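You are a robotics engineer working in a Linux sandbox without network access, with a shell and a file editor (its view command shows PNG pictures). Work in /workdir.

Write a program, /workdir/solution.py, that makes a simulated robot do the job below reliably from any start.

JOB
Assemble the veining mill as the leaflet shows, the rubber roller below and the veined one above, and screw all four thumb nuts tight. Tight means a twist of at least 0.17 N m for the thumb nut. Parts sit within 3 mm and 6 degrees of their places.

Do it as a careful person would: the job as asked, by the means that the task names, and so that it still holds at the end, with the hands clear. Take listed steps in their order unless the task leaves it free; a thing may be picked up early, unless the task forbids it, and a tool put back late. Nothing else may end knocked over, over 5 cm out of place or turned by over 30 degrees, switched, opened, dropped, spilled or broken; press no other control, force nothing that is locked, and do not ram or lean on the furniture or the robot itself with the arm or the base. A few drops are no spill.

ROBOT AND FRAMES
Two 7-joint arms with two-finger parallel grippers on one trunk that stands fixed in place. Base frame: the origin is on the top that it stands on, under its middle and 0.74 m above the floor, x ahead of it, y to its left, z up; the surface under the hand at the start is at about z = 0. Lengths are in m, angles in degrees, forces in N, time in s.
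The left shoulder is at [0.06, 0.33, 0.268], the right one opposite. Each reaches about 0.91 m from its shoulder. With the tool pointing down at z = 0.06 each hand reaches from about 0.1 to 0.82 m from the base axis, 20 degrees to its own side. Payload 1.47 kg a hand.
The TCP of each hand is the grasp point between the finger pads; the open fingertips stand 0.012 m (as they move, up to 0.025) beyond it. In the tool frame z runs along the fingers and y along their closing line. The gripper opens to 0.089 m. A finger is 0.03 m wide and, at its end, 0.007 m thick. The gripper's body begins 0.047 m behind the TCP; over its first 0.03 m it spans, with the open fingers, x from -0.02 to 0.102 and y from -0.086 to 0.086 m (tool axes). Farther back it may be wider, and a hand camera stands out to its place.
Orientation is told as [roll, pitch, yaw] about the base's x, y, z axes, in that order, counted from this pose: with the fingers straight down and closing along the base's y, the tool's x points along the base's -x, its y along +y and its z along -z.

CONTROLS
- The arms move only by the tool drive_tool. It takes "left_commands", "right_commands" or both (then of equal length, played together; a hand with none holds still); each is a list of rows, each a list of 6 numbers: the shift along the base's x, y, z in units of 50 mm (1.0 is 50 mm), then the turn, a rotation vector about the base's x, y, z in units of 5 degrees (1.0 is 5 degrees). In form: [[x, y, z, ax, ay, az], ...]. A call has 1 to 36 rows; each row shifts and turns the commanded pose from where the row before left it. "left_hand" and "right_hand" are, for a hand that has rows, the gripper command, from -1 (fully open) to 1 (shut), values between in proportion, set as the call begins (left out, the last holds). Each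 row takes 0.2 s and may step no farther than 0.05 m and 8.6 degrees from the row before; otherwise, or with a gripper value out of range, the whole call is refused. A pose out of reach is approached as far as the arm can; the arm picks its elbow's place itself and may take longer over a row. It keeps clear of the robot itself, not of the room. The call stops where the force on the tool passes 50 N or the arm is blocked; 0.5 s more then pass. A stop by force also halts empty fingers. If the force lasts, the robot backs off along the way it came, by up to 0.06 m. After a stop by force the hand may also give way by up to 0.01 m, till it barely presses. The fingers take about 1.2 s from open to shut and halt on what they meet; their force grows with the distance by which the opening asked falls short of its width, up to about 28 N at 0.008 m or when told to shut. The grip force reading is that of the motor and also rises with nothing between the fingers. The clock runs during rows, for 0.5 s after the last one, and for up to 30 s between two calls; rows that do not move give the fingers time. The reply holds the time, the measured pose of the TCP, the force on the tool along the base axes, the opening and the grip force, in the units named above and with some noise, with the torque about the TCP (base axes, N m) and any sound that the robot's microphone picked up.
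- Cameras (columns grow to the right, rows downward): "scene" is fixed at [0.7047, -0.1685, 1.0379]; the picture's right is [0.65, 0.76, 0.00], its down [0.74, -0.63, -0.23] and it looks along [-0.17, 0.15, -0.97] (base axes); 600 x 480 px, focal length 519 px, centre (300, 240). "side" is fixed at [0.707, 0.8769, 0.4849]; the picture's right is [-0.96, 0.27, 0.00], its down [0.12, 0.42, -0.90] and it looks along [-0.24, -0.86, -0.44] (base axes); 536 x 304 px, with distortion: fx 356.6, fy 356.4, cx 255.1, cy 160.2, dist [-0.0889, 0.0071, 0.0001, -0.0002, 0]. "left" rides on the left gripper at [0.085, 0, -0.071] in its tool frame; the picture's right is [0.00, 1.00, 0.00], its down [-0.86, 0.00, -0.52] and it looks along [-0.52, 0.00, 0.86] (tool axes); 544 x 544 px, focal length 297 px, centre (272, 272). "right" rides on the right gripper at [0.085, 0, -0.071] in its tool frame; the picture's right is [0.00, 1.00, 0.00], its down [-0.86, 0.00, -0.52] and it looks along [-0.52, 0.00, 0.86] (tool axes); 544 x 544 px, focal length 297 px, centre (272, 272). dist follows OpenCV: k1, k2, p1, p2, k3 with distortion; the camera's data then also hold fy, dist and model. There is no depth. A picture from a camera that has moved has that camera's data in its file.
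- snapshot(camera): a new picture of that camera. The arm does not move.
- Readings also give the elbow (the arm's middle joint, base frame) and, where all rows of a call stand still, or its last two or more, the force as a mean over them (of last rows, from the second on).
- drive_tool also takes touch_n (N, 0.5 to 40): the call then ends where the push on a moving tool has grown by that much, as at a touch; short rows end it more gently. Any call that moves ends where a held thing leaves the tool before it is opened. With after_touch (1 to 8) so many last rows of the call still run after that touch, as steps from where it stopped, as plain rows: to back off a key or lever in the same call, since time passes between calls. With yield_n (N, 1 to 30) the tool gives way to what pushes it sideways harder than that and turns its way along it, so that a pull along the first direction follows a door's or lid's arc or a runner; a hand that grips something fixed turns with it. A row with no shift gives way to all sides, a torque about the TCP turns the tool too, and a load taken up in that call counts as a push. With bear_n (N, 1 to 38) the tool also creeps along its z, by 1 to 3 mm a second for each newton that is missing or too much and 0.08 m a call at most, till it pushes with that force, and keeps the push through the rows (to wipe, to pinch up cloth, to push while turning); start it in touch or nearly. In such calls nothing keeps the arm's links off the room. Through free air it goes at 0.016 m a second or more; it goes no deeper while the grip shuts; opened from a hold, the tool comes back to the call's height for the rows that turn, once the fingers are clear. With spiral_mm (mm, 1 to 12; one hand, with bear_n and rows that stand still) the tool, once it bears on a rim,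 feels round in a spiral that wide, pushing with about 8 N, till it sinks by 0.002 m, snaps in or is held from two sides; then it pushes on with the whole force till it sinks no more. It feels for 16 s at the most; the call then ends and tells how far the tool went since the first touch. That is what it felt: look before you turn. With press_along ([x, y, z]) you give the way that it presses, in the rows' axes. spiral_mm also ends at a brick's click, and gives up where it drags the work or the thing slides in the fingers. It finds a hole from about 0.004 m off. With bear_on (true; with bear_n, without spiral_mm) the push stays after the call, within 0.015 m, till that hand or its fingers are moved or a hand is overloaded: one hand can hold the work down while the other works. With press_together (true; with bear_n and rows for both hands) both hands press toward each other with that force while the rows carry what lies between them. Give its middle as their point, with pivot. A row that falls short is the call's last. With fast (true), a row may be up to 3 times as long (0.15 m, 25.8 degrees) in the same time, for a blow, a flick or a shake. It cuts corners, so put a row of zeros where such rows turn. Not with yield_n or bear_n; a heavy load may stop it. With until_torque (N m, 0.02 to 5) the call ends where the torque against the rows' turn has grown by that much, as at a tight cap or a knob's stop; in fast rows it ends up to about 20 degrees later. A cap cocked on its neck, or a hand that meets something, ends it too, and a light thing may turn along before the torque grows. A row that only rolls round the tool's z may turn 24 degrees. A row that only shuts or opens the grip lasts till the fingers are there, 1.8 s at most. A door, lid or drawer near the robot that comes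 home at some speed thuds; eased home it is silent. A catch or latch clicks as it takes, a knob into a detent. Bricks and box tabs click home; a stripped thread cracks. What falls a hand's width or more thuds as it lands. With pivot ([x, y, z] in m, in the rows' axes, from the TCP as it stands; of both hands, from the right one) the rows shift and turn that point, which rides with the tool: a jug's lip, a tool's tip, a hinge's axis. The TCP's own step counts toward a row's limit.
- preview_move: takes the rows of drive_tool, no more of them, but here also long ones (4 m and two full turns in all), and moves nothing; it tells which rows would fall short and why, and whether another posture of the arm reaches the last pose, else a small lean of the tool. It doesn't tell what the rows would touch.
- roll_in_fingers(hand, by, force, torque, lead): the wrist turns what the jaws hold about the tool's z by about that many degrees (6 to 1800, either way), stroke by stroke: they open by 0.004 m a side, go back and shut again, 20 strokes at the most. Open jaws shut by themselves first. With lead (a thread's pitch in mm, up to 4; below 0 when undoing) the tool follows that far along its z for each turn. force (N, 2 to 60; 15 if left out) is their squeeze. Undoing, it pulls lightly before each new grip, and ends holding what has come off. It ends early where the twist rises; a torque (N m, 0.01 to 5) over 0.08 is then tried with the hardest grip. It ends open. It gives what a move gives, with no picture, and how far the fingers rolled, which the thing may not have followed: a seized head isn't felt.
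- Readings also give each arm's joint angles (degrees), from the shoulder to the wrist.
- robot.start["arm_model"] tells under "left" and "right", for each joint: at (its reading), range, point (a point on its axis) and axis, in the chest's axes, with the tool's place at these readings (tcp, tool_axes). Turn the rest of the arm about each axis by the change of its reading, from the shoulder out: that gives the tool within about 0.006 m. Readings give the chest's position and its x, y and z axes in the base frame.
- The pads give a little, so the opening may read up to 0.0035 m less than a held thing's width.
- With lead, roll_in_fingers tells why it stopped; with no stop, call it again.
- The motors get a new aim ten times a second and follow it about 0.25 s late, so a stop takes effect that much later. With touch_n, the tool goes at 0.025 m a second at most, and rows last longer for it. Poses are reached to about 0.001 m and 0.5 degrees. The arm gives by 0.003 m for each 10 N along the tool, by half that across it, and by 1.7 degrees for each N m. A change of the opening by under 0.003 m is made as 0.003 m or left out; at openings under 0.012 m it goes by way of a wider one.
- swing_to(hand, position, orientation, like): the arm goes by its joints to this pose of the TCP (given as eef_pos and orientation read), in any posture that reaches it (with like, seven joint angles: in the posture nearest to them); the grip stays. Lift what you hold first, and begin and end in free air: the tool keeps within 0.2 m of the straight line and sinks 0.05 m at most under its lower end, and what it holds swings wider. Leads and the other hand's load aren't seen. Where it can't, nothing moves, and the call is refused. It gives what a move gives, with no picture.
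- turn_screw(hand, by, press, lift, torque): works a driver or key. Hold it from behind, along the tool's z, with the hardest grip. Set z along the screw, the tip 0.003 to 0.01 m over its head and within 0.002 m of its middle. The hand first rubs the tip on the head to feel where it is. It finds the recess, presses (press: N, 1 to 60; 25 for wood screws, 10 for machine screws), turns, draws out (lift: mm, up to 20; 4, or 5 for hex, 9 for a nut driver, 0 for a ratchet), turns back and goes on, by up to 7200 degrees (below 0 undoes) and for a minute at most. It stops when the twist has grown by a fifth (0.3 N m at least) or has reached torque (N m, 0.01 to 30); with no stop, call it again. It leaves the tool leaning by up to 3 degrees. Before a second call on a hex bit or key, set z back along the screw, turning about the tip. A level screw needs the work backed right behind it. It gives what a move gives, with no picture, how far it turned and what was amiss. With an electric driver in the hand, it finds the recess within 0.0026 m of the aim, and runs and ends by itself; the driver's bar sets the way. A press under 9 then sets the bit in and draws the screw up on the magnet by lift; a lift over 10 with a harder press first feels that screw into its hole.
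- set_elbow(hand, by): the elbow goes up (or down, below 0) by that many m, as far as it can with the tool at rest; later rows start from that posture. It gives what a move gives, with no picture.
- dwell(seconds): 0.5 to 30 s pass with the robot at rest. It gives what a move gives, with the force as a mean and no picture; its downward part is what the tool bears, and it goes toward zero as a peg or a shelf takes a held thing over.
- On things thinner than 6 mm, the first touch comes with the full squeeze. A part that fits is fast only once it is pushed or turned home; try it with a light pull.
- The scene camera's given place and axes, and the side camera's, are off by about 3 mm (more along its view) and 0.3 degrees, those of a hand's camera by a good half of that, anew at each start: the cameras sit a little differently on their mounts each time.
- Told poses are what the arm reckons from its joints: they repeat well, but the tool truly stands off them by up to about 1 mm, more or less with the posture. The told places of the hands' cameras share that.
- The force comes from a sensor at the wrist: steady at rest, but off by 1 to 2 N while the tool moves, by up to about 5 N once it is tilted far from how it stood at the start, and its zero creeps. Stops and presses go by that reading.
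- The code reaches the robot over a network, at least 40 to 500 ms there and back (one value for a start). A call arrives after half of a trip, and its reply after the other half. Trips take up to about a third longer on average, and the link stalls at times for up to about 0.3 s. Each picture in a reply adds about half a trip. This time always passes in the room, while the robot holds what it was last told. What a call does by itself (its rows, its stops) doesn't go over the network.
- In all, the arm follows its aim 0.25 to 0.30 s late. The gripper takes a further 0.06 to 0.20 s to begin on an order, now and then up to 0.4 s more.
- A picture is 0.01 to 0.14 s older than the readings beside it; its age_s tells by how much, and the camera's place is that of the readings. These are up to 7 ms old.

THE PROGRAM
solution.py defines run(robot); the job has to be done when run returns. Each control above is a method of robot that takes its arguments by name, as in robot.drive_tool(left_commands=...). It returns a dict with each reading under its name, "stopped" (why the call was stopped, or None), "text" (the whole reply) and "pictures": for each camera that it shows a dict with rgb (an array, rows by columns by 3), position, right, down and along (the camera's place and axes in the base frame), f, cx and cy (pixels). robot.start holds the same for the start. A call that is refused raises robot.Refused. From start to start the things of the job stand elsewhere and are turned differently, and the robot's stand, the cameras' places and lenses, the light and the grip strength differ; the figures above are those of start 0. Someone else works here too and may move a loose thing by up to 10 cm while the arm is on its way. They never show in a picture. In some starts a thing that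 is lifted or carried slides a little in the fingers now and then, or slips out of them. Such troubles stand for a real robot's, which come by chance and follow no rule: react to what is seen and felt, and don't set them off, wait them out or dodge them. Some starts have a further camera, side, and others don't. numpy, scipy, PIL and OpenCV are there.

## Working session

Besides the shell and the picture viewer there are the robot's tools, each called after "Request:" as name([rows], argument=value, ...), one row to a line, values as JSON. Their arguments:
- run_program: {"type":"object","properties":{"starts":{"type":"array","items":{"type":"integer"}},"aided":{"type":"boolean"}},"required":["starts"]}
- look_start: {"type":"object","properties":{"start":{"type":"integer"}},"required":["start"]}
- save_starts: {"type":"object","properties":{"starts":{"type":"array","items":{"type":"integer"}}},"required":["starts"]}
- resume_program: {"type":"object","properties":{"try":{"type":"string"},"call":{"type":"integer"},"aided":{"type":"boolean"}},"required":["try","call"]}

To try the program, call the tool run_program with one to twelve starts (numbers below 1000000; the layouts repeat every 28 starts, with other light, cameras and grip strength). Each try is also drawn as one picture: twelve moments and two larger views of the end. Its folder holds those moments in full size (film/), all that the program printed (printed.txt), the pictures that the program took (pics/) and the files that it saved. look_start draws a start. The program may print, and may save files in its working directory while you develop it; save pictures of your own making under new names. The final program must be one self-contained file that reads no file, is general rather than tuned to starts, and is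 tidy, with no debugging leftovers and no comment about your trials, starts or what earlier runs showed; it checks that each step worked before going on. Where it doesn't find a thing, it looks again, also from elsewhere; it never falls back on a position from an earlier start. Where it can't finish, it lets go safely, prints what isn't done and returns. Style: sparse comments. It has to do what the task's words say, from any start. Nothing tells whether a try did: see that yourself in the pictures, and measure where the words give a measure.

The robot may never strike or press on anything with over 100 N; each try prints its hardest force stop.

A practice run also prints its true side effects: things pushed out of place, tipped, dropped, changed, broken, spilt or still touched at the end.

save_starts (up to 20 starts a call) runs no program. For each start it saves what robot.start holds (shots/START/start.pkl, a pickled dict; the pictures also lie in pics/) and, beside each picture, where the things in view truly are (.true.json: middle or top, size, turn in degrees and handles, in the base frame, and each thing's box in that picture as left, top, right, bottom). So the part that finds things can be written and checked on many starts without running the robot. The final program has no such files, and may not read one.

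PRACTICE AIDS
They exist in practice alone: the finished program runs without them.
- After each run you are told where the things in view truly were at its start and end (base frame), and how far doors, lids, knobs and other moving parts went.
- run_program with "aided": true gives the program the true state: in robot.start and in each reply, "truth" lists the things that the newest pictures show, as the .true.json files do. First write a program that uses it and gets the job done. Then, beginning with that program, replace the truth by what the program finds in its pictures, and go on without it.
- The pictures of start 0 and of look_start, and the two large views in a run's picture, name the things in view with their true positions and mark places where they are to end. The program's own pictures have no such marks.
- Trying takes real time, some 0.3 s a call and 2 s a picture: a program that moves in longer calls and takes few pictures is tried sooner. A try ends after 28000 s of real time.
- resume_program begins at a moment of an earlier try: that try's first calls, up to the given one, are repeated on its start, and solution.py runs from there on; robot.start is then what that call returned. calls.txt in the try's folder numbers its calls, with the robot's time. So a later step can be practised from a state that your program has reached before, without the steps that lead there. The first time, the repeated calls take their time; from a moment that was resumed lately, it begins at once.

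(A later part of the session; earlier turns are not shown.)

```bash
cd /workdir; cat src/f_find.py src/d_parts.py
```

```text
# ---------------------------------------------------------------- finding things

class Part:
    def __init__(self, kind, pose, score=1.0):
        self.kind, self.pose, self.score = kind, pose, score
        self.seated = self.inspected = False

    @property
    def centre(self):
        return apply(self.pose, self.kind.shape.mid)

    @property
    def upright(self):
        """Of the poses that look the same, the one whose top is highest."""
        if self.kind.spin is X:
            return self.pose @ turn(X, np.degrees(np.arctan2(-self.pose[2, 1], self.pose[2, 2])))
        return max((self.pose @ S for S in self.kind.alike), key=lambda T: round(T[2, 2], 3))

    @property
    def tilt(self):
        return angle(self.upright[:3, 2], Z)

    def solids(self):
        return [(self.pose, b) for b in self.kind.shape.solids]


def outline_mask(view, solids, grow):
    """The pixels that these blocks cover."""
    mask, camera = np.zeros(view.size[::-1], np.uint8), inv(view.pose)
    for T, block in solids:
        P = apply(T, block.skin(0.05) if block.half.max() > 0.1 else block.corners())
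        P = P[apply(camera, P)[:, 2] > 0.01]
        if len(P) > 2:
            cv2.fillConvexPoly(mask, cv2.convexHull(np.round(view.project(P)).astype(np.int32)), 1)
    return cv2.dilate(mask, np.ones((2 * grow + 1,) * 2, np.uint8)) > 0


def peaks(heat, size, least):
    """The cells that are highest within this many cells, best first."""
    cells = np.argwhere((heat == ndimage.maximum_filter(heat, 2 * size + 1)) & (heat > least))
    return cells[np.argsort(-heat[tuple(cells.T)])]


def clearest(views, point, count):
    """The views that show a place best, from different sides."""
    left = [v for v in views if v.sees(point[None], border=15)[0]]
    chosen = []
    while left and len(chosen) < count:
        chosen.append(min(left, key=lambda v: np.linalg.norm(v.eye - point) + sum(
            0.1 * ramp(angle(v.eye - point, c.eye - point), 35, 0) for c in chosen)))
        left.remove(chosen[-1])
    return chosen


def find_mill(views):
    """The frame's pose, with y toward the robot and the leaflet; None if it is in no view."""
    grid = lattice(np.arange(0.15, 0.8, 0.004), np.arange(-0.5, 0.5, 0.004), [BOARD_HEIGHT + 0.013])
    tries = []
    for view in views:
        seen = view.sees(grid)
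        if seen.sum() < 1000:
            continue
        tones = sample(view.tones, view.project(grid).reshape(-1, 250, 2))
        heat = paint("green", tones - np.median(tones.reshape(-1, 3)[seen], 0)) * seen.reshape(-1, 250)
        heat = ndimage.uniform_filter(heat, 37)
        for i, j in peaks(heat, 30, 0.3)[:2]:
            for yaw, aside in itertools.product(range(0, 180, 10), (-0.012, 0, 0.012)):
                pose = shift(*grid[i * 250 + j, :2], BOARD_HEIGHT) @ turn(Z, yaw) @ shift(aside, 0, 0)
                tries.append(fit(FRAME, pose, [view], (9, 5, 2), LEVEL))
    pose, score = max(tries, key=lambda t: t[1], default=(None, 0))
    if score < 0.3:
        return None
    return pose if pose[:3, 1] @ pose[:3, 3] < 0 else pose @ turn(Z, 180)


CELL = 0.0025
PLAN_X, PLAN_Y = np.arange(-0.55, 0.55, CELL), np.arange(-0.245, 0.28, CELL)
LEVEL = ((0.02, 0.02, 1e-5), (1e-5, 1e-5, 0.3))


class Scene:
    """The mill with its board, and the parts as they were last seen."""

    def __init__(self, mill):
        self.mill, self.parts, self.wood = mill, [], None

    def furniture(self):
        return [(self.mill, b) for b in FRAME.solids + STANDS] + [(self.mill @ LEAFLET_POSE, LEAFLET)]

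    def solids(self, but=None):
        return self.furniture() + [s for p in self.parts if p is not but for s in p.solids()]

    def inland(self, P):
        """How far points lie within the board's edge."""
        return (BOARD.half - np.abs(apply(inv(self.mill), P) - BOARD.mid))[..., :2].min(-1)

    def study(self, view):
        """Adds the tone of the wood to a view, and where it shows more than bare table or glare."""
        if hasattr(view, "wood"):
            return
        ground = view.ground(lattice(*(np.arange(n) for n in view.size[::-1]))[:, ::-1], BOARD_HEIGHT)
        ground = ground.reshape(*view.size[::-1], 3)
        inland = self.inland(ground)
        view.covered = outline_mask(view, self.furniture() + view.screens, 2)
        wood = view.tones[(inland > 0.005) & ~view.covered]
        if len(wood) > 8000 or self.wood is None:
            self.wood = np.median(wood[::7], 0) if len(wood) > 100 else np.median(view.tones, (0, 1))
        view.wood = self.wood
        light = sample(cv2.blur(view.tones[..., 0], (3, 3)), view.project(self.plan(0)))
        relief = np.min([np.abs(light - np.array([ndimage.median_filter(row, 65) for row in light])),
                         np.abs(light - np.array([ndimage.median_filter(row, 65) for row in light.T]).T)], 0)
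        cells = (apply(inv(self.mill), ground)[..., 1::-1] - (PLAN_Y[0], PLAN_X[0])) / CELL
        contrast = np.linalg.norm(cv2.morphologyEx(view.tones, cv2.MORPH_GRADIENT, np.ones((3, 3))), axis=2)
        near_edge = ramp(cv2.dilate(cv2.blur(contrast, (3, 3)) * (inland > 0.006), np.ones((21, 21))), 0.05, 0.12)
        view.unusual = np.where(inland > 0.002, 0.3 + 0.7 * near_edge, ramp(sample(relief, cells), 0.03, 0.1)).astype(np.float32)

    def plan(self, height):
        """A grid over the board and the table round it."""
        return apply(self.mill, lattice(PLAN_X, PLAN_Y, [height])).reshape(len(PLAN_X), -1, 3)

    def candidates(self, kind, views):
        """Places where the views show the kind's colour and nothing known accounts for it."""
        grid = self.plan(0.7 * (0.03 if kind.spin is X else kind.shape.hi[2]))
        total, weights = np.zeros((2, *grid.shape[:2]))
        for view in views:
            self.study(view)
            free = ~(view.covered | outline_mask(view, [s for p in self.parts for s in p.solids()], 2))
            free[:3], free[-3:], free[:, :3], free[:, -3:] = False, False, False, False
            uv, sight = view.project(grid), view.eye - grid
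            weight = sample(free.astype(np.float32), uv) * sight[..., 2] ** 2 / (sight ** 2).sum(-1) ** 2
            match = paint(kind.colour, sample(view.tones, uv) - view.wood)
            total += weight * match * (sample(view.unusual, uv) if kind.colour in GREYS else 1)
            weights += weight
        half = (kind.shape.solids[0].half if kind.spin is X else (kind.shape.hi - kind.shape.lo) / 2)[:2] / CELL
        share, heat = (total / (weights + 1)).astype(np.float32), 0
        for yaw in range(0, 180, 15):
            out = (np.abs(lattice(*[np.arange(-24, 25)] * 2) @ turn(Z, yaw)[:2, :2]) - half).max(1).reshape(49, 49)
            inner, rim = ramp(out, 0.5, -0.5), (out > 2) & (out < 5)
            heat = np.maximum(heat, cv2.filter2D(share, -1, inner / inner.sum() - 0.5 * rim / rim.sum()))
        return [grid[i, j] for i, j in peaks(ndimage.gaussian_filter(heat, 1), int(half.mean()), 0.1)]

    def heights(self, places):
        """How far over the board the mill stands at these places."""
        columns = places[:, None] * (1, 1, 0) + np.outer(np.arange(0.16, 0, -0.002), Z)
        solids = [(self.mill, b) for b in FRAME.solids + [BOARD]] + [s for p in self.parts if p.seated for s in p.solids()]
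        hit = np.min([b.distance(apply(inv(T), columns)) for T, b in solids], 0) < 0.0015
        return columns[0, hit.argmax(1), 2] - BOARD_HEIGHT

    def perches(self, kind, views):
        """Places on the mill itself where the views show the kind's colour."""
        grid = apply(self.mill, lattice(np.arange(-0.1, 0.101, 0.004), np.arange(-0.068, 0.069, 0.004), [0.4 * kind.shape.reach]))
        grid[:, 2] += self.heights(grid)
        seen = np.array([view.sees(grid, self.solids()) for view in views])
        match = np.array([paint(kind.colour, sample(view.tones, view.project(grid)[None])[0] - view.wood) for view in views])
        heat = ndimage.gaussian_filter(((match * seen).sum(0) / (seen.sum(0) + 1)).reshape(51, -1), 1.5)
        return [grid.reshape(51, -1, 3)[i, j] for i, j in peaks(heat, 2, 0.25)]

    def rate(self, kind, pose, views, edges):
        """Lowers the edges' score where the part's own colour is missing."""
        shares = []
        for view in views:
            P = apply(pose, 0.9 * kind.rough.skin + 0.1 * kind.rough.mid)
            if kind.spin is X:
                P = P[np.abs(kind.rough.skin[:, 0]) < 0.04]
            P = P[view.sees(P, self.screens(pose, kind))]
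            if len(P):
                shares.append(paint(kind.colour, sample(view.tones, view.project(P)[None])[0] - view.wood))
        share = np.concatenate(shares).mean() if shares else 0
        mirrors_the_wood = kind is FEED and pose[2, 2] < 0.8
        return edges - (0.1 if mirrors_the_wood else 0.4) * ramp(share, 0.75, 0.1)

    def screens(self, pose, kind):
        centre = apply(pose, kind.shape.mid)
        others = [p for p in self.parts if p.kind is not kind or np.linalg.norm(p.centre - centre) > 0.012]
        return [s for p in others for s in p.solids()] + self.furniture()

    def overlap(self, part):
        """How deep a part would reach into the board or into the known parts."""
        P, solids = apply(part.pose, part.kind.rough.skin), [s for p in self.parts for s in p.solids()] + [(self.mill, BOARD)]
        return -min(block.distance(apply(inv(T), P)).min() for T, block in solids)

    def on_frame(self, place):
        return (np.abs(apply(inv(self.mill), place)) < FRAME.hi)[:2].all()

    def room(self, P, part):
        """How far points lie from all that stands on the board but this part."""
        return np.min([block.distance(apply(inv(T), P)) for T, block in self.solids(but=part)], 0)

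    def rest(self, kind, R, place):
        """The part in this orientation, let down at this place."""
        pose = shift(*place[:2], 0) @ R @ shift(-kind.shape.mid * (kind.spin is not X))
        P = apply(pose, kind.shape.hull)
        return shift(0, 0, (np.where(self.inland(P) > 0.002, BOARD_HEIGHT, 0) - P[:, 2]).max()) @ pose

    def settle(self, kind, pose, views, reaches=(4, 2, 2), slack=(0.01, 0.3), axes=np.eye(3)):
        for view in views:
            self.study(view)
        pose, edges = fit(kind.shape, pose, views, reaches, slack, self.screens(pose, kind), axes)
        return Part(kind, pose, self.rate(kind, pose, views, edges))

    def search(self, kind, place, views):
        """The best fit of a part near this place, whichever way it stands or lies."""
        part = self.match(kind, place, views, True)
        if 0.03 < part.score < 0.5 and np.linalg.norm((part.centre - place)[:2]) > 0.002:
            return max(part, self.match(kind, part.centre, views, True), key=lambda p: p.score)
        return part

    def match(self, kind, place, views, thorough):
        """The best fit of a part at this place: upright, or if thorough also leaning, lying or further off."""
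        views = clearest(views, place, 4)
        if not views:
            return Part(kind, shift(place), 0.0)
        size = views[0].f * kind.shape.reach / np.linalg.norm(views[0].eye - place)
        reach = int(np.clip(0.32 * size, 4, 20) if thorough else np.clip(0.2 * size, 4, 9))
        reaches = (reach, reach // 2 + 1, reach // 4 + 1)[:2 + (reach > 9)]
        screens = self.screens(shift(place), kind)
        seeds = [self.rest(kind, R, place) for R in orientations(kind, thorough)]
        if thorough:
            seeds += [self.rest(kind, R, place + 0.33 * kind.shape.reach * turn(Z, way)[:3, 0])
                      for R in orientations(kind, False) for way in range(0, 360, 60)]
        if self.on_frame(place):
            seeds = [lift(pose, self.heights(place[None])[0]) for pose in seeds]
        tries = [fit(kind.rough, pose, views[:3], reaches, ((0.01, 0.01, 0.003), 0.25), screens) for pose in seeds]
        tries.sort(key=lambda t: -t[1])
        sides = kind.shape.hi - kind.shape.lo
        if sides.max() > 2 * np.median(sides):
            slides = [shift(s * MM * np.eye(3)[sides.argmax()]) for s in (-24, -16, -8, 8, 16, 24)]
            slides += [about(kind.shape.mid, turn(Z, a)) for a in (-8, 8)]
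            tries += [fit(kind.rough, pose @ S, views[:3], (min(reach, 9), 3), (0.01, 0.25), screens)
                      for pose, _ in tries[:4] for S in slides]
            tries.sort(key=lambda t: -t[1])
        parts = [self.settle(kind, pose, views) for pose, _ in tries[:6]]
        best, body = max(parts, key=lambda p: p.score), max(kind.shape.solids, key=lambda b: b.half.prod())
        changes = [about(body.mid, turn(Y, 180))] + [shift(0.0035 * way) for way in (X, Y, Z, -X, -Y, -Z) if thorough]
        parts += [self.settle(kind, best.pose @ change, views) for change in changes]
        for part in parts:
            part.score -= 0.3 * ramp(self.overlap(part), 0.002, 0.005) + 0.02 * (part.tilt > 120)
        return max(parts, key=lambda p: p.score)

    def level(self, part):
        """Sets a part that stands clear of the board's edge exactly upright; says whether it does."""
        inland = self.inland(part.centre)
        if part.kind.spin is X or part.tilt > 12 or -part.kind.shape.reach < inland < 0.008 and part.tilt > 3:
            return False
        R = align(part.upright[:3, 2], Z) @ part.upright
        R[:3, 3] = 0
        pose = self.rest(part.kind, R, part.centre)
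        if abs(apply(pose, part.kind.shape.mid)[2] - part.centre[2]) > 0.004:
            return False
        part.pose = pose
        return True

    def find(self, kind, views, count):
        """Adds up to this many parts of a kind that the views show."""
        def best(least):
            kept = []
            for part in sorted(found, key=lambda p: -p.score):
                if part.score > least and all(np.linalg.norm(p.centre - part.centre) > 0.012 for p in self.parts + kept):
                    kept.append(part)
            return kept[:count]

        places, found = self.candidates(kind, views)[:count + 8] if count else [], []
        for place in places:
            if len(found) <= count + 1 or len(best(GOOD)) < count:
                found.append(self.match(kind, place, views, False))
        for k, (place, part) in enumerate(zip(places[:count + 4], found)):
            if part.score < GOOD and len(best(GOOD)) < count or part.score > FAIR and self.inland(place) < kind.shape.reach / 2:
                found[k] = max(part, self.search(kind, place, views), key=lambda p: p.score)
        added = best(FAIR)
        self.parts += added
        return added


GOOD, FAIR = 0.4, 0.25


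@functools.cache
def orientations(kind, toppled):
    """Ways for a part to stand, or to lean and lie, without those that look the same."""
    ups = [Z]
    if toppled:
        hull = ConvexHull(kind.shape.hull)
        sides = np.diff(hull.points[hull.simplices], axis=1)
        ups = list(-hull.equations[np.linalg.norm(np.cross(sides[:, 0], sides[:, 1]), axis=1) > 0.08 * hull.area, :3].round(3))
        ups += [u for u in lattice((-1, 0, 1), (-1, 0, 1), (-1, 0, 1)) if u.any()]
        ups += [(np.cos(a) * 0.42, np.sin(a) * 0.42, 1) for a in np.arange(8) * np.pi / 4]
    kept, marks = [], np.zeros((0, 3, 3))
    for up, yaw in itertools.product(ups, range(0, 360, 18 if kind.spin is not X else 9)):
        R = turn(Z, yaw) @ align(np.array(up, float), Z)
        if kind.spin is X and abs(R[2, 0]) > 0.3:
            continue
        axes = np.eye(3) if kind.spin is None else np.tile(kind.spin, (3, 1))
        forms = [axes @ (R @ S)[:3, :3].T for S in kind.alike]
        if not len(marks) or min(np.linalg.norm(marks - f, axis=2).max(1).min() for f in forms) > (0.1 if kind.spin is X else 0.28):
            kept.append(R)
            marks = np.concatenate([marks, forms[:1]])
    return kept


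# ---------------------------------------------------------------- the mill and its parts

def ramp(value, zero, one):
    return np.clip((value - zero) / (one - zero), 0, 1)


def paint(colour, tones):
    """How well tones, counted from those of the board's wood, fit a colour."""
    light, red, yellow = np.moveaxis(tones, -1, 0)
    green = ramp(red - 0.5 * yellow, -0.04, -0.08)
    if colour == "green":
        return green
    if colour == "blue":
        return ramp(yellow, -0.27, -0.36) * (1 - green)
    if colour == "red":
        return ramp(red, 0.2, 0.3)
    if colour == "brass":
        return np.maximum(ramp(yellow, 0.08, 0.16), ramp(yellow - red, 0.08, 0.14)) * ramp(red, 0.3, 0.2)
    low, high, warmest = GREYS[colour]
    grey = ramp(yellow, warmest + 0.04, warmest) * ramp(yellow, -0.36, -0.28) * (1 - green)
    return grey * ramp(light, low - 0.25, low) * ramp(light, high + 0.25, high)


def pair(x, y, z, **how):
    """Two blocks mirrored in x."""
    return [Block(side, y, z, **how) for side in (x, (-x[1], -x[0]))]


def rod(radius, z, x=0, y=0, cut=False):
    return Block((x - radius, x + radius), (y - radius, y + radius), z, 2, cut)


def bearing(height, *grooves):
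    return [Block(12, 13, (0, height)), *pair((8.5, 12), 18, (0, height)),
            *(Block(12, 6.4, (z - 6.4, z + 6.4), 0, cut=True) for z in grooves)]


def roller(end):
    return [Block(40, 20, 20, 0), Block(42.7, 11, 11, 0), Block((-72, end), 6, 6, 0)]


class Kind:
    """A sort of part, in the axes in which it sits in the mill.

    faces: where the jaws can take it, as (turn about z, width, half length, lowest z, highest z), the usual grip first;
    with no turn, it is taken by top and bottom as it lies.
    depth: how far the fingertips pass the top of that face. spin: the axis of a round part.
    entry, fall: how far above its seat it meets its guides, and may be let go. flips: half turns that leave it as it was.
    sway: the tilt from which it rights itself on a flat top.
    """

    def __init__(self, name, colour, blocks, seats, faces, depth, entry, fall=0, spin=None, flips="z", sway=12):
        self.name, self.colour, self.spin, self.sway = name, colour, spin, sway
        self.seats = [shift(np.array(seat) * MM) for seat in seats]
        self.faces = [(degrees, *np.array(sizes) * MM) for degrees, *sizes in faces]
        self.depth, self.entry, self.fall = depth * MM, entry * MM, fall * MM
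        large = max(b.half.max() for b in blocks) > 0.025
        self.shape = Shape(blocks, 2.0 if large else 1.5, 0.8 if large else 0.5)
        self.rough = Shape(blocks, 4.0 if large else 3.0, 1.0)
        self.alike = [np.eye(4)] + [about(self.shape.mid, turn({"x": X, "y": Y, "z": Z}[a], 180)) for a in flips]


GREYS = {"black": (-3, -0.45, -0.08), "rubber": (-0.9, -0.05, -0.08), "steel": (-0.5, 1, -0.065), "white": (-0.2, 1, -0.08)}
BOARD_HEIGHT = 0.009
POST, STUD, SOCKET = 58, 26, 44
STUDS = [(x, y) for x in (-POST, POST) for y in (-STUD, STUD)]


def on_both_posts(z):
    return [(-POST, 0, z), (POST, 0, z)]


FEED = Kind("feed plate", "white", [Block(12, 4.2, (0, 44)), Block(28.7, 19.9, (44, 47)), *pair((26.2, 28.7), 19.9, (47, 53))],
            [(0, -SOCKET, 13.5), (0, SOCKET, 13.5)], [(90, 58, 20, 44, 53), (0, 40, 29, 44, 50), (90, 24, 5, 0, 44), (0, 10, 12, 0, 44)],
            depth=16, entry=16, sway=0)
BOTTOM = Kind("bottom bearing", "white", bearing(26, 26), on_both_posts(13.5),
              [(90, 24, 18, 0, 26), (0, 36, 12, 0, 26)], depth=10, entry=97, fall=45)
RUBBER = Kind("rubber roller", "rubber", roller(72), [(0, 0, 39.5)], [(0, 40, 40, -1, 1)], depth=5, entry=77, fall=35, spin=X)
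MIDDLE = Kind("middle bearing", "blue", bearing(42, 0, 42), on_both_posts(39.5),
              [(90, 24, 18, 0, 42), (0, 36, 12, 0, 42)], depth=13, entry=71, fall=15, flips="xyz")
VEINED = Kind("veined roller", "brass", roller(81) + [Block((81, 95), 29, 29, 0)], [(0, 0, 81.5)], [(0, 40, 40, -1, 1)],
              depth=9, entry=35, fall=5, spin=X, flips="")
TOP = Kind("top bearing", "black", bearing(16, 0) + [rod(2.8, (16, 22))], on_both_posts(81.5),
           [(90, 24, 18, 0, 16), (0, 36, 12, 0, 16)], depth=8, entry=29, fall=22)
PAD = Kind("spring pad", "red", [rod(8.55, (0, 11)), rod(3.3, (0, 11), cut=True)], on_both_posts(97.5),
           [(90, 17.5, 1, 0, 11), (None, 11, 3, 2.5, 8.5)], depth=7, entry=8, fall=4, spin=Z, flips="xyz", sway=36)
BAR = Kind("yoke bar", "steel", [Block(9, 36, (0, 9)), *(rod(3.4, (0, 9), y=y, cut=True) for y in (-STUD, STUD))],
           on_both_posts(110), [(90, 18, 36, 0, 9), (0, 72, 9, 0, 9), (None, 9, 9, -31.5, 40.5)],
           depth=6.5, entry=21, fall=4, flips="xyz", sway=36)
NUT = Kind("thumb nut", "brass", [rod(7, (0, 4)), rod(11.9, (4, 15)), rod(3, (0, 15), cut=True)],
           [(x, y, 119) for x, y in STUDS], [(90, 24, 1, 4, 15), (None, 15, 4, 3.5, 11.5)], depth=10, entry=12, spin=Z, sway=24)
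LEAFLET_ORDER = [FEED, BOTTOM, RUBBER, MIDDLE, VEINED, TOP, PAD, BAR, NUT]

FRAME = Shape([Block(84.5, 65.5, (0, 13)), *(rod(2.9, (110, 131), x, y) for x, y in STUDS)] + [
    b for s in (np.array([1, 1]), np.array([-1, -1])) for b in (
        Block(15.3, sorted(s * (35.7, 52.3)), (13, 29)), Block(12.3, sorted(s * (38.7, 49.3)), (13, 29), cut=True),
        *pair((50, 66), sorted(s * (13.4, 34.8)), (13, 107)), *pair((52, 64), sorted(s * (15.4, 34.8)), (107, 110)))], 3, 1.0)
BOARD = Block(409, (-210, 138), (-9, 0))
STANDS = pair((36, 74), (-162, -138), (0, 14)) + [
    Block((x - 5, x + 5), (y - 14, y + 14), (0, z)) for x in (-323, -207) for y, z in ((10, 36), (-110, 26))]
LEAFLET, LEAFLET_POSE = Block(212, (0, 150), (-10, 298)), shift(0, 0.142, 0) @ turn(X, -30)
```

```bash
cd /workdir; cat src/g_plan.py src/e_arm.py
```

```text
# ---------------------------------------------------------------- planning grips

class Obstacles:
    def __init__(self, solids):
        self.solids = [(inv(T), b) for T, b in solids]
        self.mids = np.array([apply(T, b.mid) for T, b in solids])
        self.halves = np.array([np.abs(T[:3, :3]) @ b.half for T, b in solids])

    def gap(self, P, enough=0.006):
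        """How far the points stay from the table and the solids."""
        gap = min(enough, P[:, 2].min())
        lo, hi = P.min(0), P.max(0)
        for k in np.flatnonzero((np.abs(self.mids - (lo + hi) / 2) < self.halves + (hi - lo) / 2 + enough).all(1)):
            if gap > 0:
                U, block = self.solids[k]
                gap = min(gap, block.distance(apply(U, P)).min())
        return gap

    def hand_gap(self, tool, width, enough=0.006, spare=0.0):
        """How far the hand stays from them, with so much to spare behind the fingers."""
        fingers, body = hand_skin(round(width / MM))
        gap = self.gap(apply(tool, fingers), enough)
        return gap if gap <= 0 else min(gap, self.gap(apply(tool, body), enough + spare) - spare)


Grip = collections.namedtuple("Grip", "pose width lean cost")
Plan = collections.namedtuple("Plan", "arm tool opening held width goal cost")


@functools.cache
def grips(kind):
    """Tool poses in the part's axes at which the pads cover enough of a face."""
    found, usual = [], None
    for number, (degrees, width, half, low, high) in enumerate(kind.faces):
        face = lattice(np.linspace(-half, half, 15), [0], np.linspace(low, high, 15))
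        area, middle = half * (high - low), np.array([0, 0, (low + high) / 2])
        axes = about(middle, turn(X, 90)) if degrees is None else turn(Z, degrees)
        asides = np.array([0, -4, 4, -8, 8, -12, 12] + [-17, 17, -23, 23] * int(half > 0.03)) * MM
        for lean in sorted([*range(-180, 180, 10), -5, 5], key=abs):
            R = shift(middle) @ turn(Y, lean) @ DOWN
            P = apply(inv(R), face)
            for deeper, aside in itertools.product(np.array([0, -1.5, 1.5, -3, 4, 8, 13, 20]) * MM, asides):
                tip = P[:, 2].min() + kind.depth + deeper
                cover = ramp(np.minimum(0.015 - np.abs(P[:, 0] - aside), 0.0195 - np.abs(P[:, 2] - tip + 0.0195)), 0.001, 0.003)
                usual = usual or cover.mean() * area
                share = cover.mean() * area / usual
                if share > 0.55:
                    cost = 8 * max(0, 1 - share) + (aside / 0.008) ** 2 + abs(deeper) / 0.004 + number
                    pose = R @ shift(aside, 0, tip - tip_reach(width))
                    found += [Grip(axes @ turn(Z, flip) @ pose, width, lean if number == 0 else 180, cost) for flip in (0, 180)]
    return found


def endings(kind, rests, grip):
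    """Ways to let a part go on a flat top so that it ends in one of the orientations: cost, turn and drop."""
    found, skin = [], np.vstack(hand_skin(round((grip.width + 2 * SLACK) / MM)))
    for R in rests:
        along = (R @ grip.pose)[:3, 2]
        lean = angle(along, -Z)
        for tilt in range(0, (kind.sway if len(rests) == 1 else 12) + 1, 12):
            if 0 <= lean - tilt < 66:
                T = turn(unit(np.cross(along, -Z)), tilt) @ R
                tool = T @ grip.pose
                drop = max(0, (kind.shape.hull @ T[2, :3]).min() + 0.0015 - (skin @ tool[2, :3]).min() - tool[2, 3])
                if drop < 0.004 and abs(tool[2, 1]) < 0.3:
                    found.append((((lean - tilt) / 35) ** 2 + tilt / 12 + drop / 0.0015, T, drop))
    return found


def spun(part):
    """The poses that the part may as well have."""
    kind = part.kind
    if kind.spin is X:
        return [part.upright @ turn(X, a) for a in (0, -15, 15)]
    poses = [part.upright]
    if len(kind.alike) > 2 and part.tilt > 60:
        poses.append(part.upright @ kind.alike[1])
    if kind.spin is None:
        return poses
    turns = (0, -12, 12) if 30 < part.tilt < 150 else range(0, 180, 15)
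    return [T @ turn(Z, heading(T[2, :2]) + 90 + a) for T in poses for a in turns]


def righted(part, pose):
    """The pose as far toward level as the closing jaws will turn the part."""
    degrees = min(angle(pose[:3, 2], Z), 15)
    return about(part.centre, turn(unit(np.cross(pose[:3, 2], Z)), degrees)) @ pose


class Planner:
    """Finds where to take a part so that the hand is clear there and where it lets go."""

    def __init__(self, scene, arms, part, failed, shun):
        self.scene, self.arms, self.part, self.kind, self.failed, self.shun = scene, arms, part, part.kind, failed, shun
        fixed = [(scene.mill, BOARD), (scene.mill, WALL)] + [(shift(a.shoulder * (1, 1, 0)), rod(70, (0, 340))) for a in arms]
        self.others = Obstacles(scene.solids(but=part) + fixed)
        self.itself = Obstacles(part.solids())

    def reachable(self, arm, tool):
        joints, hover = arm.posture(tool), lift(tool, HOVER)
        top = None if joints is None or arm.posture(hover) is None else arm.above(tool, TRAVEL)
        if top is None or arm.posture(between(hover, top, 0.6)) is None:
            return False
        points = arm.chain(joints)[0]
        links = np.vstack([np.linspace(a, b, 8) for a, b in zip(points[3:], points[4:])])
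        return np.abs(links[:, 1] - arm.shoulder[1]).max() < ACROSS and self.others.gap(links, 0.06) > 0.055

    def opening(self, tool, width):
        """The opening for the way down and what its tightness costs, or None."""
        gap = self.others.hand_gap(tool, width + 0.003, spare=SPARE)
        if gap < 0.001:
            return None
        way = [shift(way_out(tool) * h) @ tool for h in (0, 0.008, 0.018, 0.03, HOVER)]
        way += [lift(way[-1], h) for h in (0.025, 0.05, 0.08)]
        options = []
        for extra, cost in ((0.016, 0), (0.01, 1), (0.006, 3)):
            wide = min(width + extra, OPEN)
            gaps = list(itertools.takewhile(lambda g: g > 0.001, (self.others.hand_gap(T, wide, spare=SPARE) for T in way)))
            if len(gaps) == len(way) and self.itself.hand_gap(tool, wide) > 0.001:
                tight = ramp(np.array([gap, *gaps[:3], min(gaps[3:])]), np.array([0.0024, 0.0024, 0.005, 0.005, 0.005]), 0.001)
                options.append((cost + 3 * tight @ tight, wide))
                if options[-1][0] < cost + 1:
                    break
        return min(options, default=None)

    def release(self, seat, held, width):
        """The lowest tool pose over the seat at which the hand may open, or None."""
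        margin = min(0.0015, (width - 0.0162) / 2)

        def clear(fall):
            return all(self.others.hand_gap(lift(tool, fall), w, 0.002) > margin for w in (width + 2 * SLACK, width))

        tool, low, high = seat @ inv(held), 0, self.kind.fall
        if clear(low):
            return tool
        if not clear(high):
            return None
        while high - low > 0.0008:
            low, high = (low, (low + high) / 2) if clear((low + high) / 2) else ((low + high) / 2, high)
        return lift(tool, high)

    def seatings(self, seat):
        """The part's poses in this seat."""
        turns = (0, 90, 180, 270) if self.kind is NUT else (0,) if self.kind is VEINED else (0, 180)
        return [self.scene.mill @ seat @ turn(Z, a) for a in turns]

    def into(self, seat):
        """A grip from which the part goes straight into the mill."""
        def goal(arm, grip, tool):
            options = []
            for k, pose in enumerate(self.seatings(seat)):
                key = (id(grip), k)
                if key not in known:
                    known[key] = self.release(pose, inv(grip.pose), grip.width)
                if known[key] is not None and self.reachable(arm, known[key]):
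                    roll = arm.posture(known[key])[6]
                    extra = (known[key] - pose @ grip.pose)[2, 3] / 0.004 + abs(roll - arm.posture(tool)[6]) / 400
                    options.append((extra + 2 * ramp(abs(roll), 120, 170), k, known[key]))
            return min(options, default=None)

        known = {}
        return self.best(spun(self.part), lambda grip: abs(grip.lean) / 8 if abs(grip.lean) <= 20 else None, goal)

    def aside(self, rests):
        """A grip from which the part can be put on a free place of the board in one of these orientations."""
        def cost(grip):
            return min((option[0] for option in endings(self.kind, rests, grip)), default=None)

        def goal(arm, grip, tool):
            tool = self.free_place(arm, endings(self.kind, rests, grip), grip, tool)
            return None if tool is None else (0, 0, tool)

        poses = spun(self.part)
        plan = self.best(poses, cost, goal)
        if plan is None and 5 < self.part.tilt < 60:
            plan = self.best([righted(self.part, T) for T in poses], cost, goal)
        return plan

    def places(self):
        """Places on the board, the roomy and near ones first; none beside the part to shun."""
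        places = apply(self.scene.mill, lattice(np.arange(-0.36, 0.37, 0.02), np.arange(-0.16, 0.09, 0.02), [0.015]))
        if self.shun:
            places = places[np.linalg.norm(places - self.shun.centre, axis=1) > self.kind.shape.reach + self.shun.kind.shape.reach + 0.04]
        room = np.minimum(self.scene.room(places, self.part), self.scene.inland(places)) - self.kind.shape.reach
        cramped = ramp(np.min([np.linalg.norm((places - a.shoulder)[:, :2], axis=1) for a in self.arms], 0), 0.36, 0.26)
        return places[np.argsort(np.linalg.norm(places - self.part.centre, axis=1) - 8 * np.minimum(room, 0.045) + 0.2 * cramped)[:25]]

    def free_place(self, arm, endings, grip, tool):
        """The tool pose at which to put the held part down, away from everything."""
        for (_, R, drop), place in itertools.product(sorted(endings, key=lambda e: e[0]), self.places):
            facing = heading(tool[:3, 1]) - heading((R @ grip.pose)[:3, 1]) if abs(R[2, 2]) > 0.5 else -heading(R[:3, 2])
            for yaw in sorted(range(-180, 180, 30), key=abs):
                pose = lift(self.scene.rest(self.kind, turn(Z, facing + yaw) @ R, place), drop)
                goal, wide = pose @ grip.pose, grip.width + 2 * SLACK
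                if (self.others.gap(apply(lift(pose, 0.008), self.kind.shape.skin)) > 0.005
                        and self.others.hand_gap(goal, wide) > 0.0005
                        and all(self.others.hand_gap(lift(goal, h), wide, spare=SPARE) > 0.005 for h in (0.01, 0.04, 0.08))
                        and self.reachable(arm, goal) and (abs(R[2, 2]) > 0.5 or self.room_to_lean(pose))):
                    return goal
        return None

    def room_to_lean(self, pose):
        """Whether a hand could come from the top's side, as it must to stand up a part that lies so."""
        tool = tool_pose(apply(pose, self.kind.shape.mid) + 0.01 * Z, heading(pose[:3, 2]), 35) @ shift(0, 0, -0.02)
        return any(self.others.hand_gap(T, 0.05, spare=SPARE) > 0.003 and self.reachable(arm, T)
                   for T in (tool, tool @ turn(Z, 180)) for arm in self.arms)

    def approaches(self, load):
        """Ways, as lists of places, to where a load that fills these points can go up beside the mill."""
        mill = self.scene.mill
        room = FRAME.hi + np.ptp(apply(inv(mill), load), axis=0) / 2 + (0.055, 0.04, 0)
        rays = np.array([turn(Z, a)[:3, 0] for a in range(-195, 16, 15)])
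        ring = apply(mill, room * rays / np.abs(rays).max(1, keepdims=True)) * (1, 1, 0)
        corners = list(apply(mill, room * [(-1, -1, 0), (1, -1, 0)]) * (1, 1, 0))
        return [[]] + [via + [end] for end in ring for via in ([], corners[:1], corners[1:], corners, corners[::-1])]

    def route(self, plan, pose):
        """Legs, each a height and an end, that take the held part over a pose.

        It stays as low as the things on the board allow, and goes up close to its seat and far from the table's edge.
        """
        arm, mill, shape = plan.arm, self.scene.mill, self.kind.shape
        load = np.vstack([apply(plan.held, shape.skin), *hand_skin(round(plan.width / MM))])
        below = -min((load @ T[2, :3]).min() for T in (arm.aim, pose))
        heights = [h for h in np.arange(BOARD_HEIGHT + 0.018, 0.1, 0.014) + below if h > arm.aim[2, 3] + 0.008]
        high = mill[2, 3] + 0.155 + max(0.03, below)
        here, goal = (apply(T @ plan.held, shape.mid) * (1, 1, 0) for T in (arm.aim, pose))
        over, to_mill = [(high, arm.above(pose, high))], self.scene.on_frame(goal)

        def cost(way, height):
            places = np.array([here, *way])
            length, forward = np.linalg.norm(np.diff(places, axis=0), axis=1).sum(), -apply(inv(mill), places[-1])[1]
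            return np.linalg.norm(places[-1] - goal) + 0.7 * max(0, forward) + 0.1 * length + height

        @functools.cache
        def at(place, height):
            if place is None:
                return arm.above(arm.aim, height)
            T = shift(place - goal + (height - pose[2, 3]) * Z) @ pose
            return T if self.reachable(arm, T) else None

        @functools.cache
        def clear(first, last, height):
            A, B = at(first, height), at(last, height)
            if A is None or B is None:
                return False
            poses = itertools.chain(arm.way(A, B), (lift(B, up) for up in np.arange(0.015, high - height, 0.015)))
            return all(self.others.gap(apply(T, load), 0.014) > 0.013 for T in poses)

        ways = self.approaches(apply(pose @ plan.held, shape.hull)) if to_mill else [[goal]]
        for way, height in sorted(itertools.product(ways, heights), key=lambda option: cost(*option)):
            places = [None, *map(tuple, way)]
            if all(clear(first, last, height) for first, last in zip(places, places[1:])):
                return [(height, at(place, height)) for place in places[1:]] + (over if to_mill else [])
        return over

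    def slides(self):
        """Shifts that would give the part more room, each with its cost."""
        centre, skin = self.part.centre, apply(self.part.pose, self.kind.shape.skin)
        slim, now = centre + 0.9 * (skin - centre) + 0.0015 * Z, self.scene.room(skin, self.part).min()
        for degrees, length in itertools.product(range(0, 360, 15), (0.03, 0.05, 0.08, 0.12)):
            by = length * (self.scene.mill @ turn(Z, degrees))[:3, 0]
            room = self.scene.room(skin + by, self.part).min()
            if (room > now + 0.008 and self.scene.inland(centre + by) > min(0.03, self.scene.inland(centre))
                    and all(self.others.gap(slim + by * share) > 0 for share in np.linspace(0.1, 1, 10))):
                yield length / 0.04 - min(room, 0.04) / 0.008, by

    def shove(self):
        """A stroke of the shut fingers that slides the part to where it has more room: arm, first pose and shift; or None."""
        centre, options = self.part.centre, []
        skin = apply(self.part.pose, self.kind.shape.skin) - centre
        for (cost, by), yaw, height in itertools.product(self.slides(), (90, 270, 0, 180), skin[:, 2].min() + np.array([0.0025, 0.0155])):
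            along, across = unit(by), np.cross(Z, unit(by))
            wide, thick = (0.015, 0.013) if yaw % 180 else (0.0065, 0.015)
            for aside, lean in itertools.product(np.array([0, -6, 6, -12, 12, -25, 25, -60, 60]) * MM, range(-45, 46, 15)):
                met = skin[(np.abs(skin @ across - aside) < wide - 0.003) & (skin[:, 2] > height + 0.003)]
                if len(met):
                    tips = centre + ((met @ along).min() - thick - 0.003) * along + aside * across
                    tips[2] += height + 0.015 * abs(np.sin(np.radians(lean)))
                    tool = tool_pose(tips, heading(by) + yaw, lean) @ shift(0, 0, -tip_reach(0))
                    off_centre = max(0, abs(aside) - 0.6 * wide) / (0.3 * self.kind.shape.reach)
                    options.append((cost + off_centre + 0.01 / wide + self.risk(tool), tool, by))
        for _, tool, by in sorted(options, key=lambda option: option[0]):
            way = [tool @ shift(0, 0, -back) for back in (0, 0.015, 0.03, HOVER)]
            way += [lift(way[-1], height) for height in (0.04, 0.08)]
            stroke = [shift(by * share) @ tool for share in (0.25, 0.5, 0.75)] + [shift(by) @ T for T in way]
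            if (all(self.others.hand_gap(T, 0, spare=SPARE) > 0.0015 for T in way + stroke)
                    and all(self.itself.hand_gap(T, 0) > 0.001 for T in way)):
                for arm in self.arms:
                    if self.reachable(arm, tool) and self.reachable(arm, shift(by) @ tool):
                        return arm, tool, by
        return None

    def risk(self, tool):
        """What it costs that the hand leans, or comes as it did in a try that failed."""
        repeats = sum(np.dot(apart(tool, T), (1 / 0.015, 1 / 25)) < 1 for T in self.failed)
        return (angle(tool[:3, 2], -Z) / 35) ** 2 + 5 * abs(tool[2, 1]) + 4 * repeats

    def best(self, poses, extra, goal):
        """The cheapest grip on the part in one of these poses; extra prices a grip's use and goal finds its place to let go."""
        options = []
        for grip in grips(self.kind):
            tools = [T @ grip.pose for T in poses if T[2, :3] @ grip.pose[:3, 2] < -0.4]
            more = extra(grip) if tools else None
            if more is not None:
                options += [(grip.cost + more + self.risk(T), T, grip) for T in tools]
        options.sort(key=lambda o: o[0])
        plan, patience = None, 30
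        for cost, tool, grip in options:
            if plan and (cost > plan.cost - 0.5 or patience < 0):
                break
            fingers = self.opening(tool, grip.width)
            if fingers is None or plan and cost + fingers[0] > plan.cost:
                continue
            patience -= plan is not None
            for far, arm in enumerate(self.arms):
                end = goal(arm, grip, tool) if self.reachable(arm, tool) else None
                if end is not None:
                    total = cost + fingers[0] + end[0] + 4 * far + 2 * ramp(abs(arm.posture(tool)[6]), 130, 170)
                    if plan is None or total < plan.cost:
                        plan = Plan(arm, tool, fingers[1], inv(grip.pose), grip.width, end[2], total)
                    break
        return plan


def way_out(tool):
    """The steepest way up that keeps a part between the fingers."""
    return unit(Z - tool[2, 1] * tool[:3, 1])


UPRIGHT, UPSIDE_DOWN = [np.eye(4)], [turn(X, 180)]
ON_A_SIDE = [turn(axis, a) for axis in (X, Y) for a in (90, -90)]
HOVER, SLACK, SPARE = 0.045, 0.003, 0.004
ACROSS = 0.52  # how far an arm works to the side of its shoulder
WALL = Block((-700, -560), 700, (0, 800))

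# ---------------------------------------------------------------- arms

OPEN, TRAVEL = 0.089, 0.22
ELBOW_BACK = -0.11  # a wall stands behind the robot
LEFTMOST = {"left": 3, "right": 90}  # turned further, the left shoulder's housing meets the leaflet
DOWN = turn(Y, 180)
CAMERA = shift(0.085, 0, -0.071) @ turn(Y, -31.25) @ turn(Z, 90)


def tool_pose(position, yaw, lean=0.0):
    return shift(position) @ turn(Z, yaw) @ turn(Y, lean) @ DOWN


def tip_reach(width):
    """How far the fingertips stand beyond the TCP; the fingers swing on links."""
    return 0.025 - 0.0507 + np.sqrt(0.0507 ** 2 - (width / 2 - 0.0105) ** 2)


def finger_blocks(width, spare=0.0):
    """Pad, backing and knuckle of both fingers in the tool frame."""
    base = np.array([0, width / 2, tip_reach(width)]) / MM
    boxes = np.array([[(-15, 0, -39), (15, 6.5, 0)], [(-8, 6, -40), (8, 13, -8)], [(-13, 1, -55), (13, 18, -39)]]) + base
    boxes = np.concatenate([boxes, np.sort(boxes * (1, -1, 1), axis=1)]) + [[-spare], [spare]]
    return [Block(*box.T) for box in boxes]


@functools.cache
def hand_skin(width):
    """Points on the fingers and on the rest of the hand, at an opening in whole mm."""
    side, tip = width / 2, tip_reach(width * MM) / MM
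    links = [np.linspace((x, s * a[0], a[1]), (x, s * b[0], b[1]), 12) * MM for s in (-1, 1) for half, a, b in (
        (13, (side + 1, tip - 55), (22, -50)), (7, (side + 18, tip - 42), (side + 52, tip - 62)),
        (7, (side + 52, tip - 62), (side + 45, tip - 95))) for x in (-half, 0, half)]
    body = [Block((-20, 28), 50, (-90, -44)), Block((-32, 32), 45, (-150, -90)), Block((66, 105), 15, (-97, -58)),
            Block((28, 70), 15, (-125, -92)), Block((-54, -25), 17, (-117, -78)), rod(45, (-290, -150))]
    return (np.vstack([b.skin(0.003 if k % 3 < 2 else 0.006) for k, b in enumerate(finger_blocks(width * MM))]),
            np.vstack(links + [b.skin(0.005 if k == 0 else 0.015) for k, b in enumerate(body)]))


def hand_screens(tool, width):
    return [(tool, b) for b in finger_blocks(width, 1.0) + [Block((-20, 30), 90, (-150, -42))]]


class Arm:
    def __init__(self, robot, name, latest):
        self.robot, self.name, self.latest = robot, name, latest
        self.model = {k: np.array(v, float) for k, v in robot.start["arm_model"][name].items()}
        self.chest = np.array(robot.start["chest position"])
        self.shoulder = self.chest + self.model["point"][0]
        self.mount, self.mill = [np.eye(4)], None
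        self.aim = self.pose
        self.in_hand = inv(View(robot.start["pictures"][name], self.mount).told) @ self.pose

    def read(self, what):
        return np.array(self.latest[f"{self.name}_{what}"], float)

    @property
    def pose(self):
        T = shift(self.read("eef_pos"))
        T[:3, :3] = Rotation.from_euler("xyz", self.read("orientation"), degrees=True).as_matrix()
        return T @ DOWN

    @property
    def width(self):
        return float(self.read("gripper_width"))

    def chain(self, joints):
        """The joints' points and axes and the tool's pose at these joint angles."""
        m, T, points, axes = self.model, shift(self.chest), [], []
        for point, axis, change in zip(m["point"], unit(m["axis"]), joints - m["at"]):
            points.append(apply(T, point))
            axes.append(T[:3, :3] @ axis)
            step = turn(axis, change)
            step[:3, 3] = point - step[:3, :3] @ point
            T = T @ step
        tool = shift(m["tcp"])
        tool[:3, :3] = m["tool_axes"].T
        return np.array(points), np.array(axes), T @ tool

    def cramped(self, points, axes):
        """Whether the elbow would come near the wall, or the upper arm, which bulges to its right, near the leaflet."""
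        if points[3, 0] - 0.04 * abs(axes[3, 0]) < ELBOW_BACK:
            return True
        upper = np.linspace(points[1], points[2], 20) - np.multiply.outer([0, 0.04], axes[1] * np.sign(axes[1, 1]))[:, None]
        return self.mill is not None and LEAFLET.distance(apply(inv(self.mill @ LEAFLET_POSE), upper)).min() < 0.065

    def posture(self, T):
        """Joint angles for a tool pose with the elbow upright, or None where it is out of reach."""
        way, sign = heading(T[:3, 3] - 0.2 * T[:3, 2] - self.shoulder), np.sign(self.model["axis"][0, 2])
        for facing in np.minimum(way + np.array([0, -14, 14]), LEFTMOST[self.name]):
            q = np.array([sign * facing, 10, sign * (way - facing), 110, 0, 60, 0])
            _, axes, now = self.chain(q)
            q[6] = np.degrees(untwist(T @ inv(now))[3:] @ axes[6])
            for _ in range(25):
                points, axes, now = self.chain(q)
                miss = np.r_[T[:3, 3] - now[:3, 3], 0.3 * untwist(T @ inv(now))[3:]]
                if np.linalg.norm(miss) < 3e-4:
                    break
                J = np.vstack([np.cross(axes, now[:3, 3] - points).T, 0.3 * axes.T])[:, 1:]
                step = np.linalg.solve(J.T @ J + 1e-4 * np.eye(6), J.T @ miss)
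                q[1:] += np.degrees(step * min(1, 0.4 / np.abs(step).max()))
            else:
                return None
            if self.cramped(points, axes):
                return None
            q[6] = (q[6] + 180) % 360 - 180
            low, high = self.model["range"].T
            if (np.minimum(q - low, high - q) > (7, 7, 7, 3, 7, 7, 7)).all() and q[3] > 25 and q[5] > 15:
                return q
        return None

    def above(self, T, height):
        """The pose at this height at least, as far out from the shoulder as the arm needs there; or None."""
        raised, away = lift(T, max(0, height - T[2, 3])), unit((T[:3, 3] - self.shoulder) * (1, 1, 0))
        poses = (shift(away * out) @ raised for out in (0, 0.025, 0.05, 0.08))
        return next((P for P in poses if self.posture(P) is not None), None)

    def call(self, control, **arguments):
        self.latest.update(getattr(self.robot, control)(**arguments))
        return self.latest

    def drive(self, path, width=None, still=0, **options):
        """Plays the poses as rows; returns why it stopped early, or None."""
        rows, before = [], self.aim
        for T in list(path) + [path[-1] if len(path) else self.aim] * still:
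            rows.append(np.r_[(T[:3, 3] - before[:3, 3]) / 0.05, np.degrees(untwist(T @ inv(before))[3:]) / 5].tolist())
            before = T
        if width is not None:
            options[f"{self.name}_hand"] = float(np.clip(1 - 2 * width / OPEN, -1, 1))
        for k in range(0, len(rows), 36):
            stopped = self.call("drive_tool", **{f"{self.name}_commands": rows[k:k + 36]}, **options)["stopped"]
            if stopped:
                break
        if stopped and "row's line" in stopped:
            path = [self.aim, *path]
            line = [between(A, B, k / 10) for A, B in zip(path, path[1:]) for k in range(11)]
            self.aim = min(line, key=lambda T: np.dot(apart(T, self.pose), (1, 0.001)))
        else:
            self.aim = self.pose if stopped else before
        return stopped

    def go(self, *targets, pace=0.04, **options):
        """Straight moves from the commanded pose through the targets; pace is a row's length, for all or for each."""
        path, before = [], self.aim
        for T, step in zip(targets, np.broadcast_to(pace, len(targets))):
            length, degrees = apart(before, T)
            n = max(1, int(np.ceil(max(length / step, degrees / 7.5) - 1e-6)))
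            path += [between(before, T, (k + 1) / n) for k in range(n)]
            before = T
        return self.drive(path, **options)

    def bend(self, T, joints, pace=0.04):
        """A straight move on which the tool turns the way that the joints allow."""
        start, before = self.read("joint angles"), self.aim
        first, last = inv(self.chain(start)[2]) @ before, inv(self.chain(joints)[2]) @ T

        def at(share):
            pose = self.chain(start + share * (joints - start))[2] @ between(first, last, share)
            pose[:3, 3] = between(before, T, share)[:3, 3]
            return pose

        degrees = max(apart(at(k / 12), at((k + 1) / 12))[1] for k in range(12)) * 12
        n = int(max(apart(before, T)[0] / pace, degrees / 7.5)) + 1
        return self.drive([at((k + 1) / n) for k in range(n)])

    def grip(self, width):
        return self.drive([], width, still=1)

    def way(self, A, B):
        """The poses that the tool passes as it bends from one pose to the other."""
        for joints, place in zip(np.linspace(self.posture(A), self.posture(B), 21), np.linspace(A[:3, 3], B[:3, 3], 21)):
            T = self.chain(joints)[2]
            yield shift(place - T[:3, 3]) @ T

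    def swing(self, T):
        """Goes to a pose by the joints, or in a straight line where the tool would dip on that way."""
        joints = self.posture(T)
        heights = [self.chain(q)[2][2, 3] for q in np.linspace(self.read("joint angles"), joints, 11)]
        if min(heights) < min(heights[0], heights[-1], TRAVEL) - 0.008:
            return self.bend(T, joints)
        orientation = Rotation.from_matrix((T @ inv(DOWN))[:3, :3]).as_euler("xyz", degrees=True)
        try:
            stopped = self.call("swing_to", hand=self.name, position=T[:3, 3].tolist(), orientation=orientation.tolist(),
                                like=joints.tolist())["stopped"]
        except self.robot.Refused:
            return self.bend(T, joints)
        self.aim = self.pose if stopped else T
        return stopped

    def straighten(self):
        """Raises the elbow if it has sunk to a side."""
        joints = self.posture(self.aim)
        if joints is not None and self.read("elbow")[2] < self.chain(joints)[0][3, 2] - 0.04:
            self.call("set_elbow", hand=self.name, by=0.2)
            self.aim = self.pose

    def roll(self, degrees, **options):
        """Winds the open hand back, so that one stroke of the wrist does it, and turns what is between the fingers."""
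        sense = np.sign(self.model["axis"][6] @ self.model["tool_axes"][2])
        back = -125 - sense * self.read("joint angles")[6]
        self.drive([self.aim @ turn(Z, a) for a in np.linspace(0, back, int(abs(back) / 22) + 2)[1:]])
        stopped = self.call("roll_in_fingers", hand=self.name, by=degrees, **options)["stopped"]
        self.aim = self.pose
        return stopped or ""

    def look(self):
        """A picture at rest, with the camera placed by the same readings that the moves go by."""
        self.call("dwell", seconds=0.5)
        view = View(self.call("snapshot", camera=self.name)["pictures"][self.name], self.mount)
        view.told[:3, 3] += (self.pose - view.told @ self.in_hand)[:3, 3]
        view.tool = view.told @ self.in_hand
        view.screens = hand_screens(view.tool, self.width)
        return view
```

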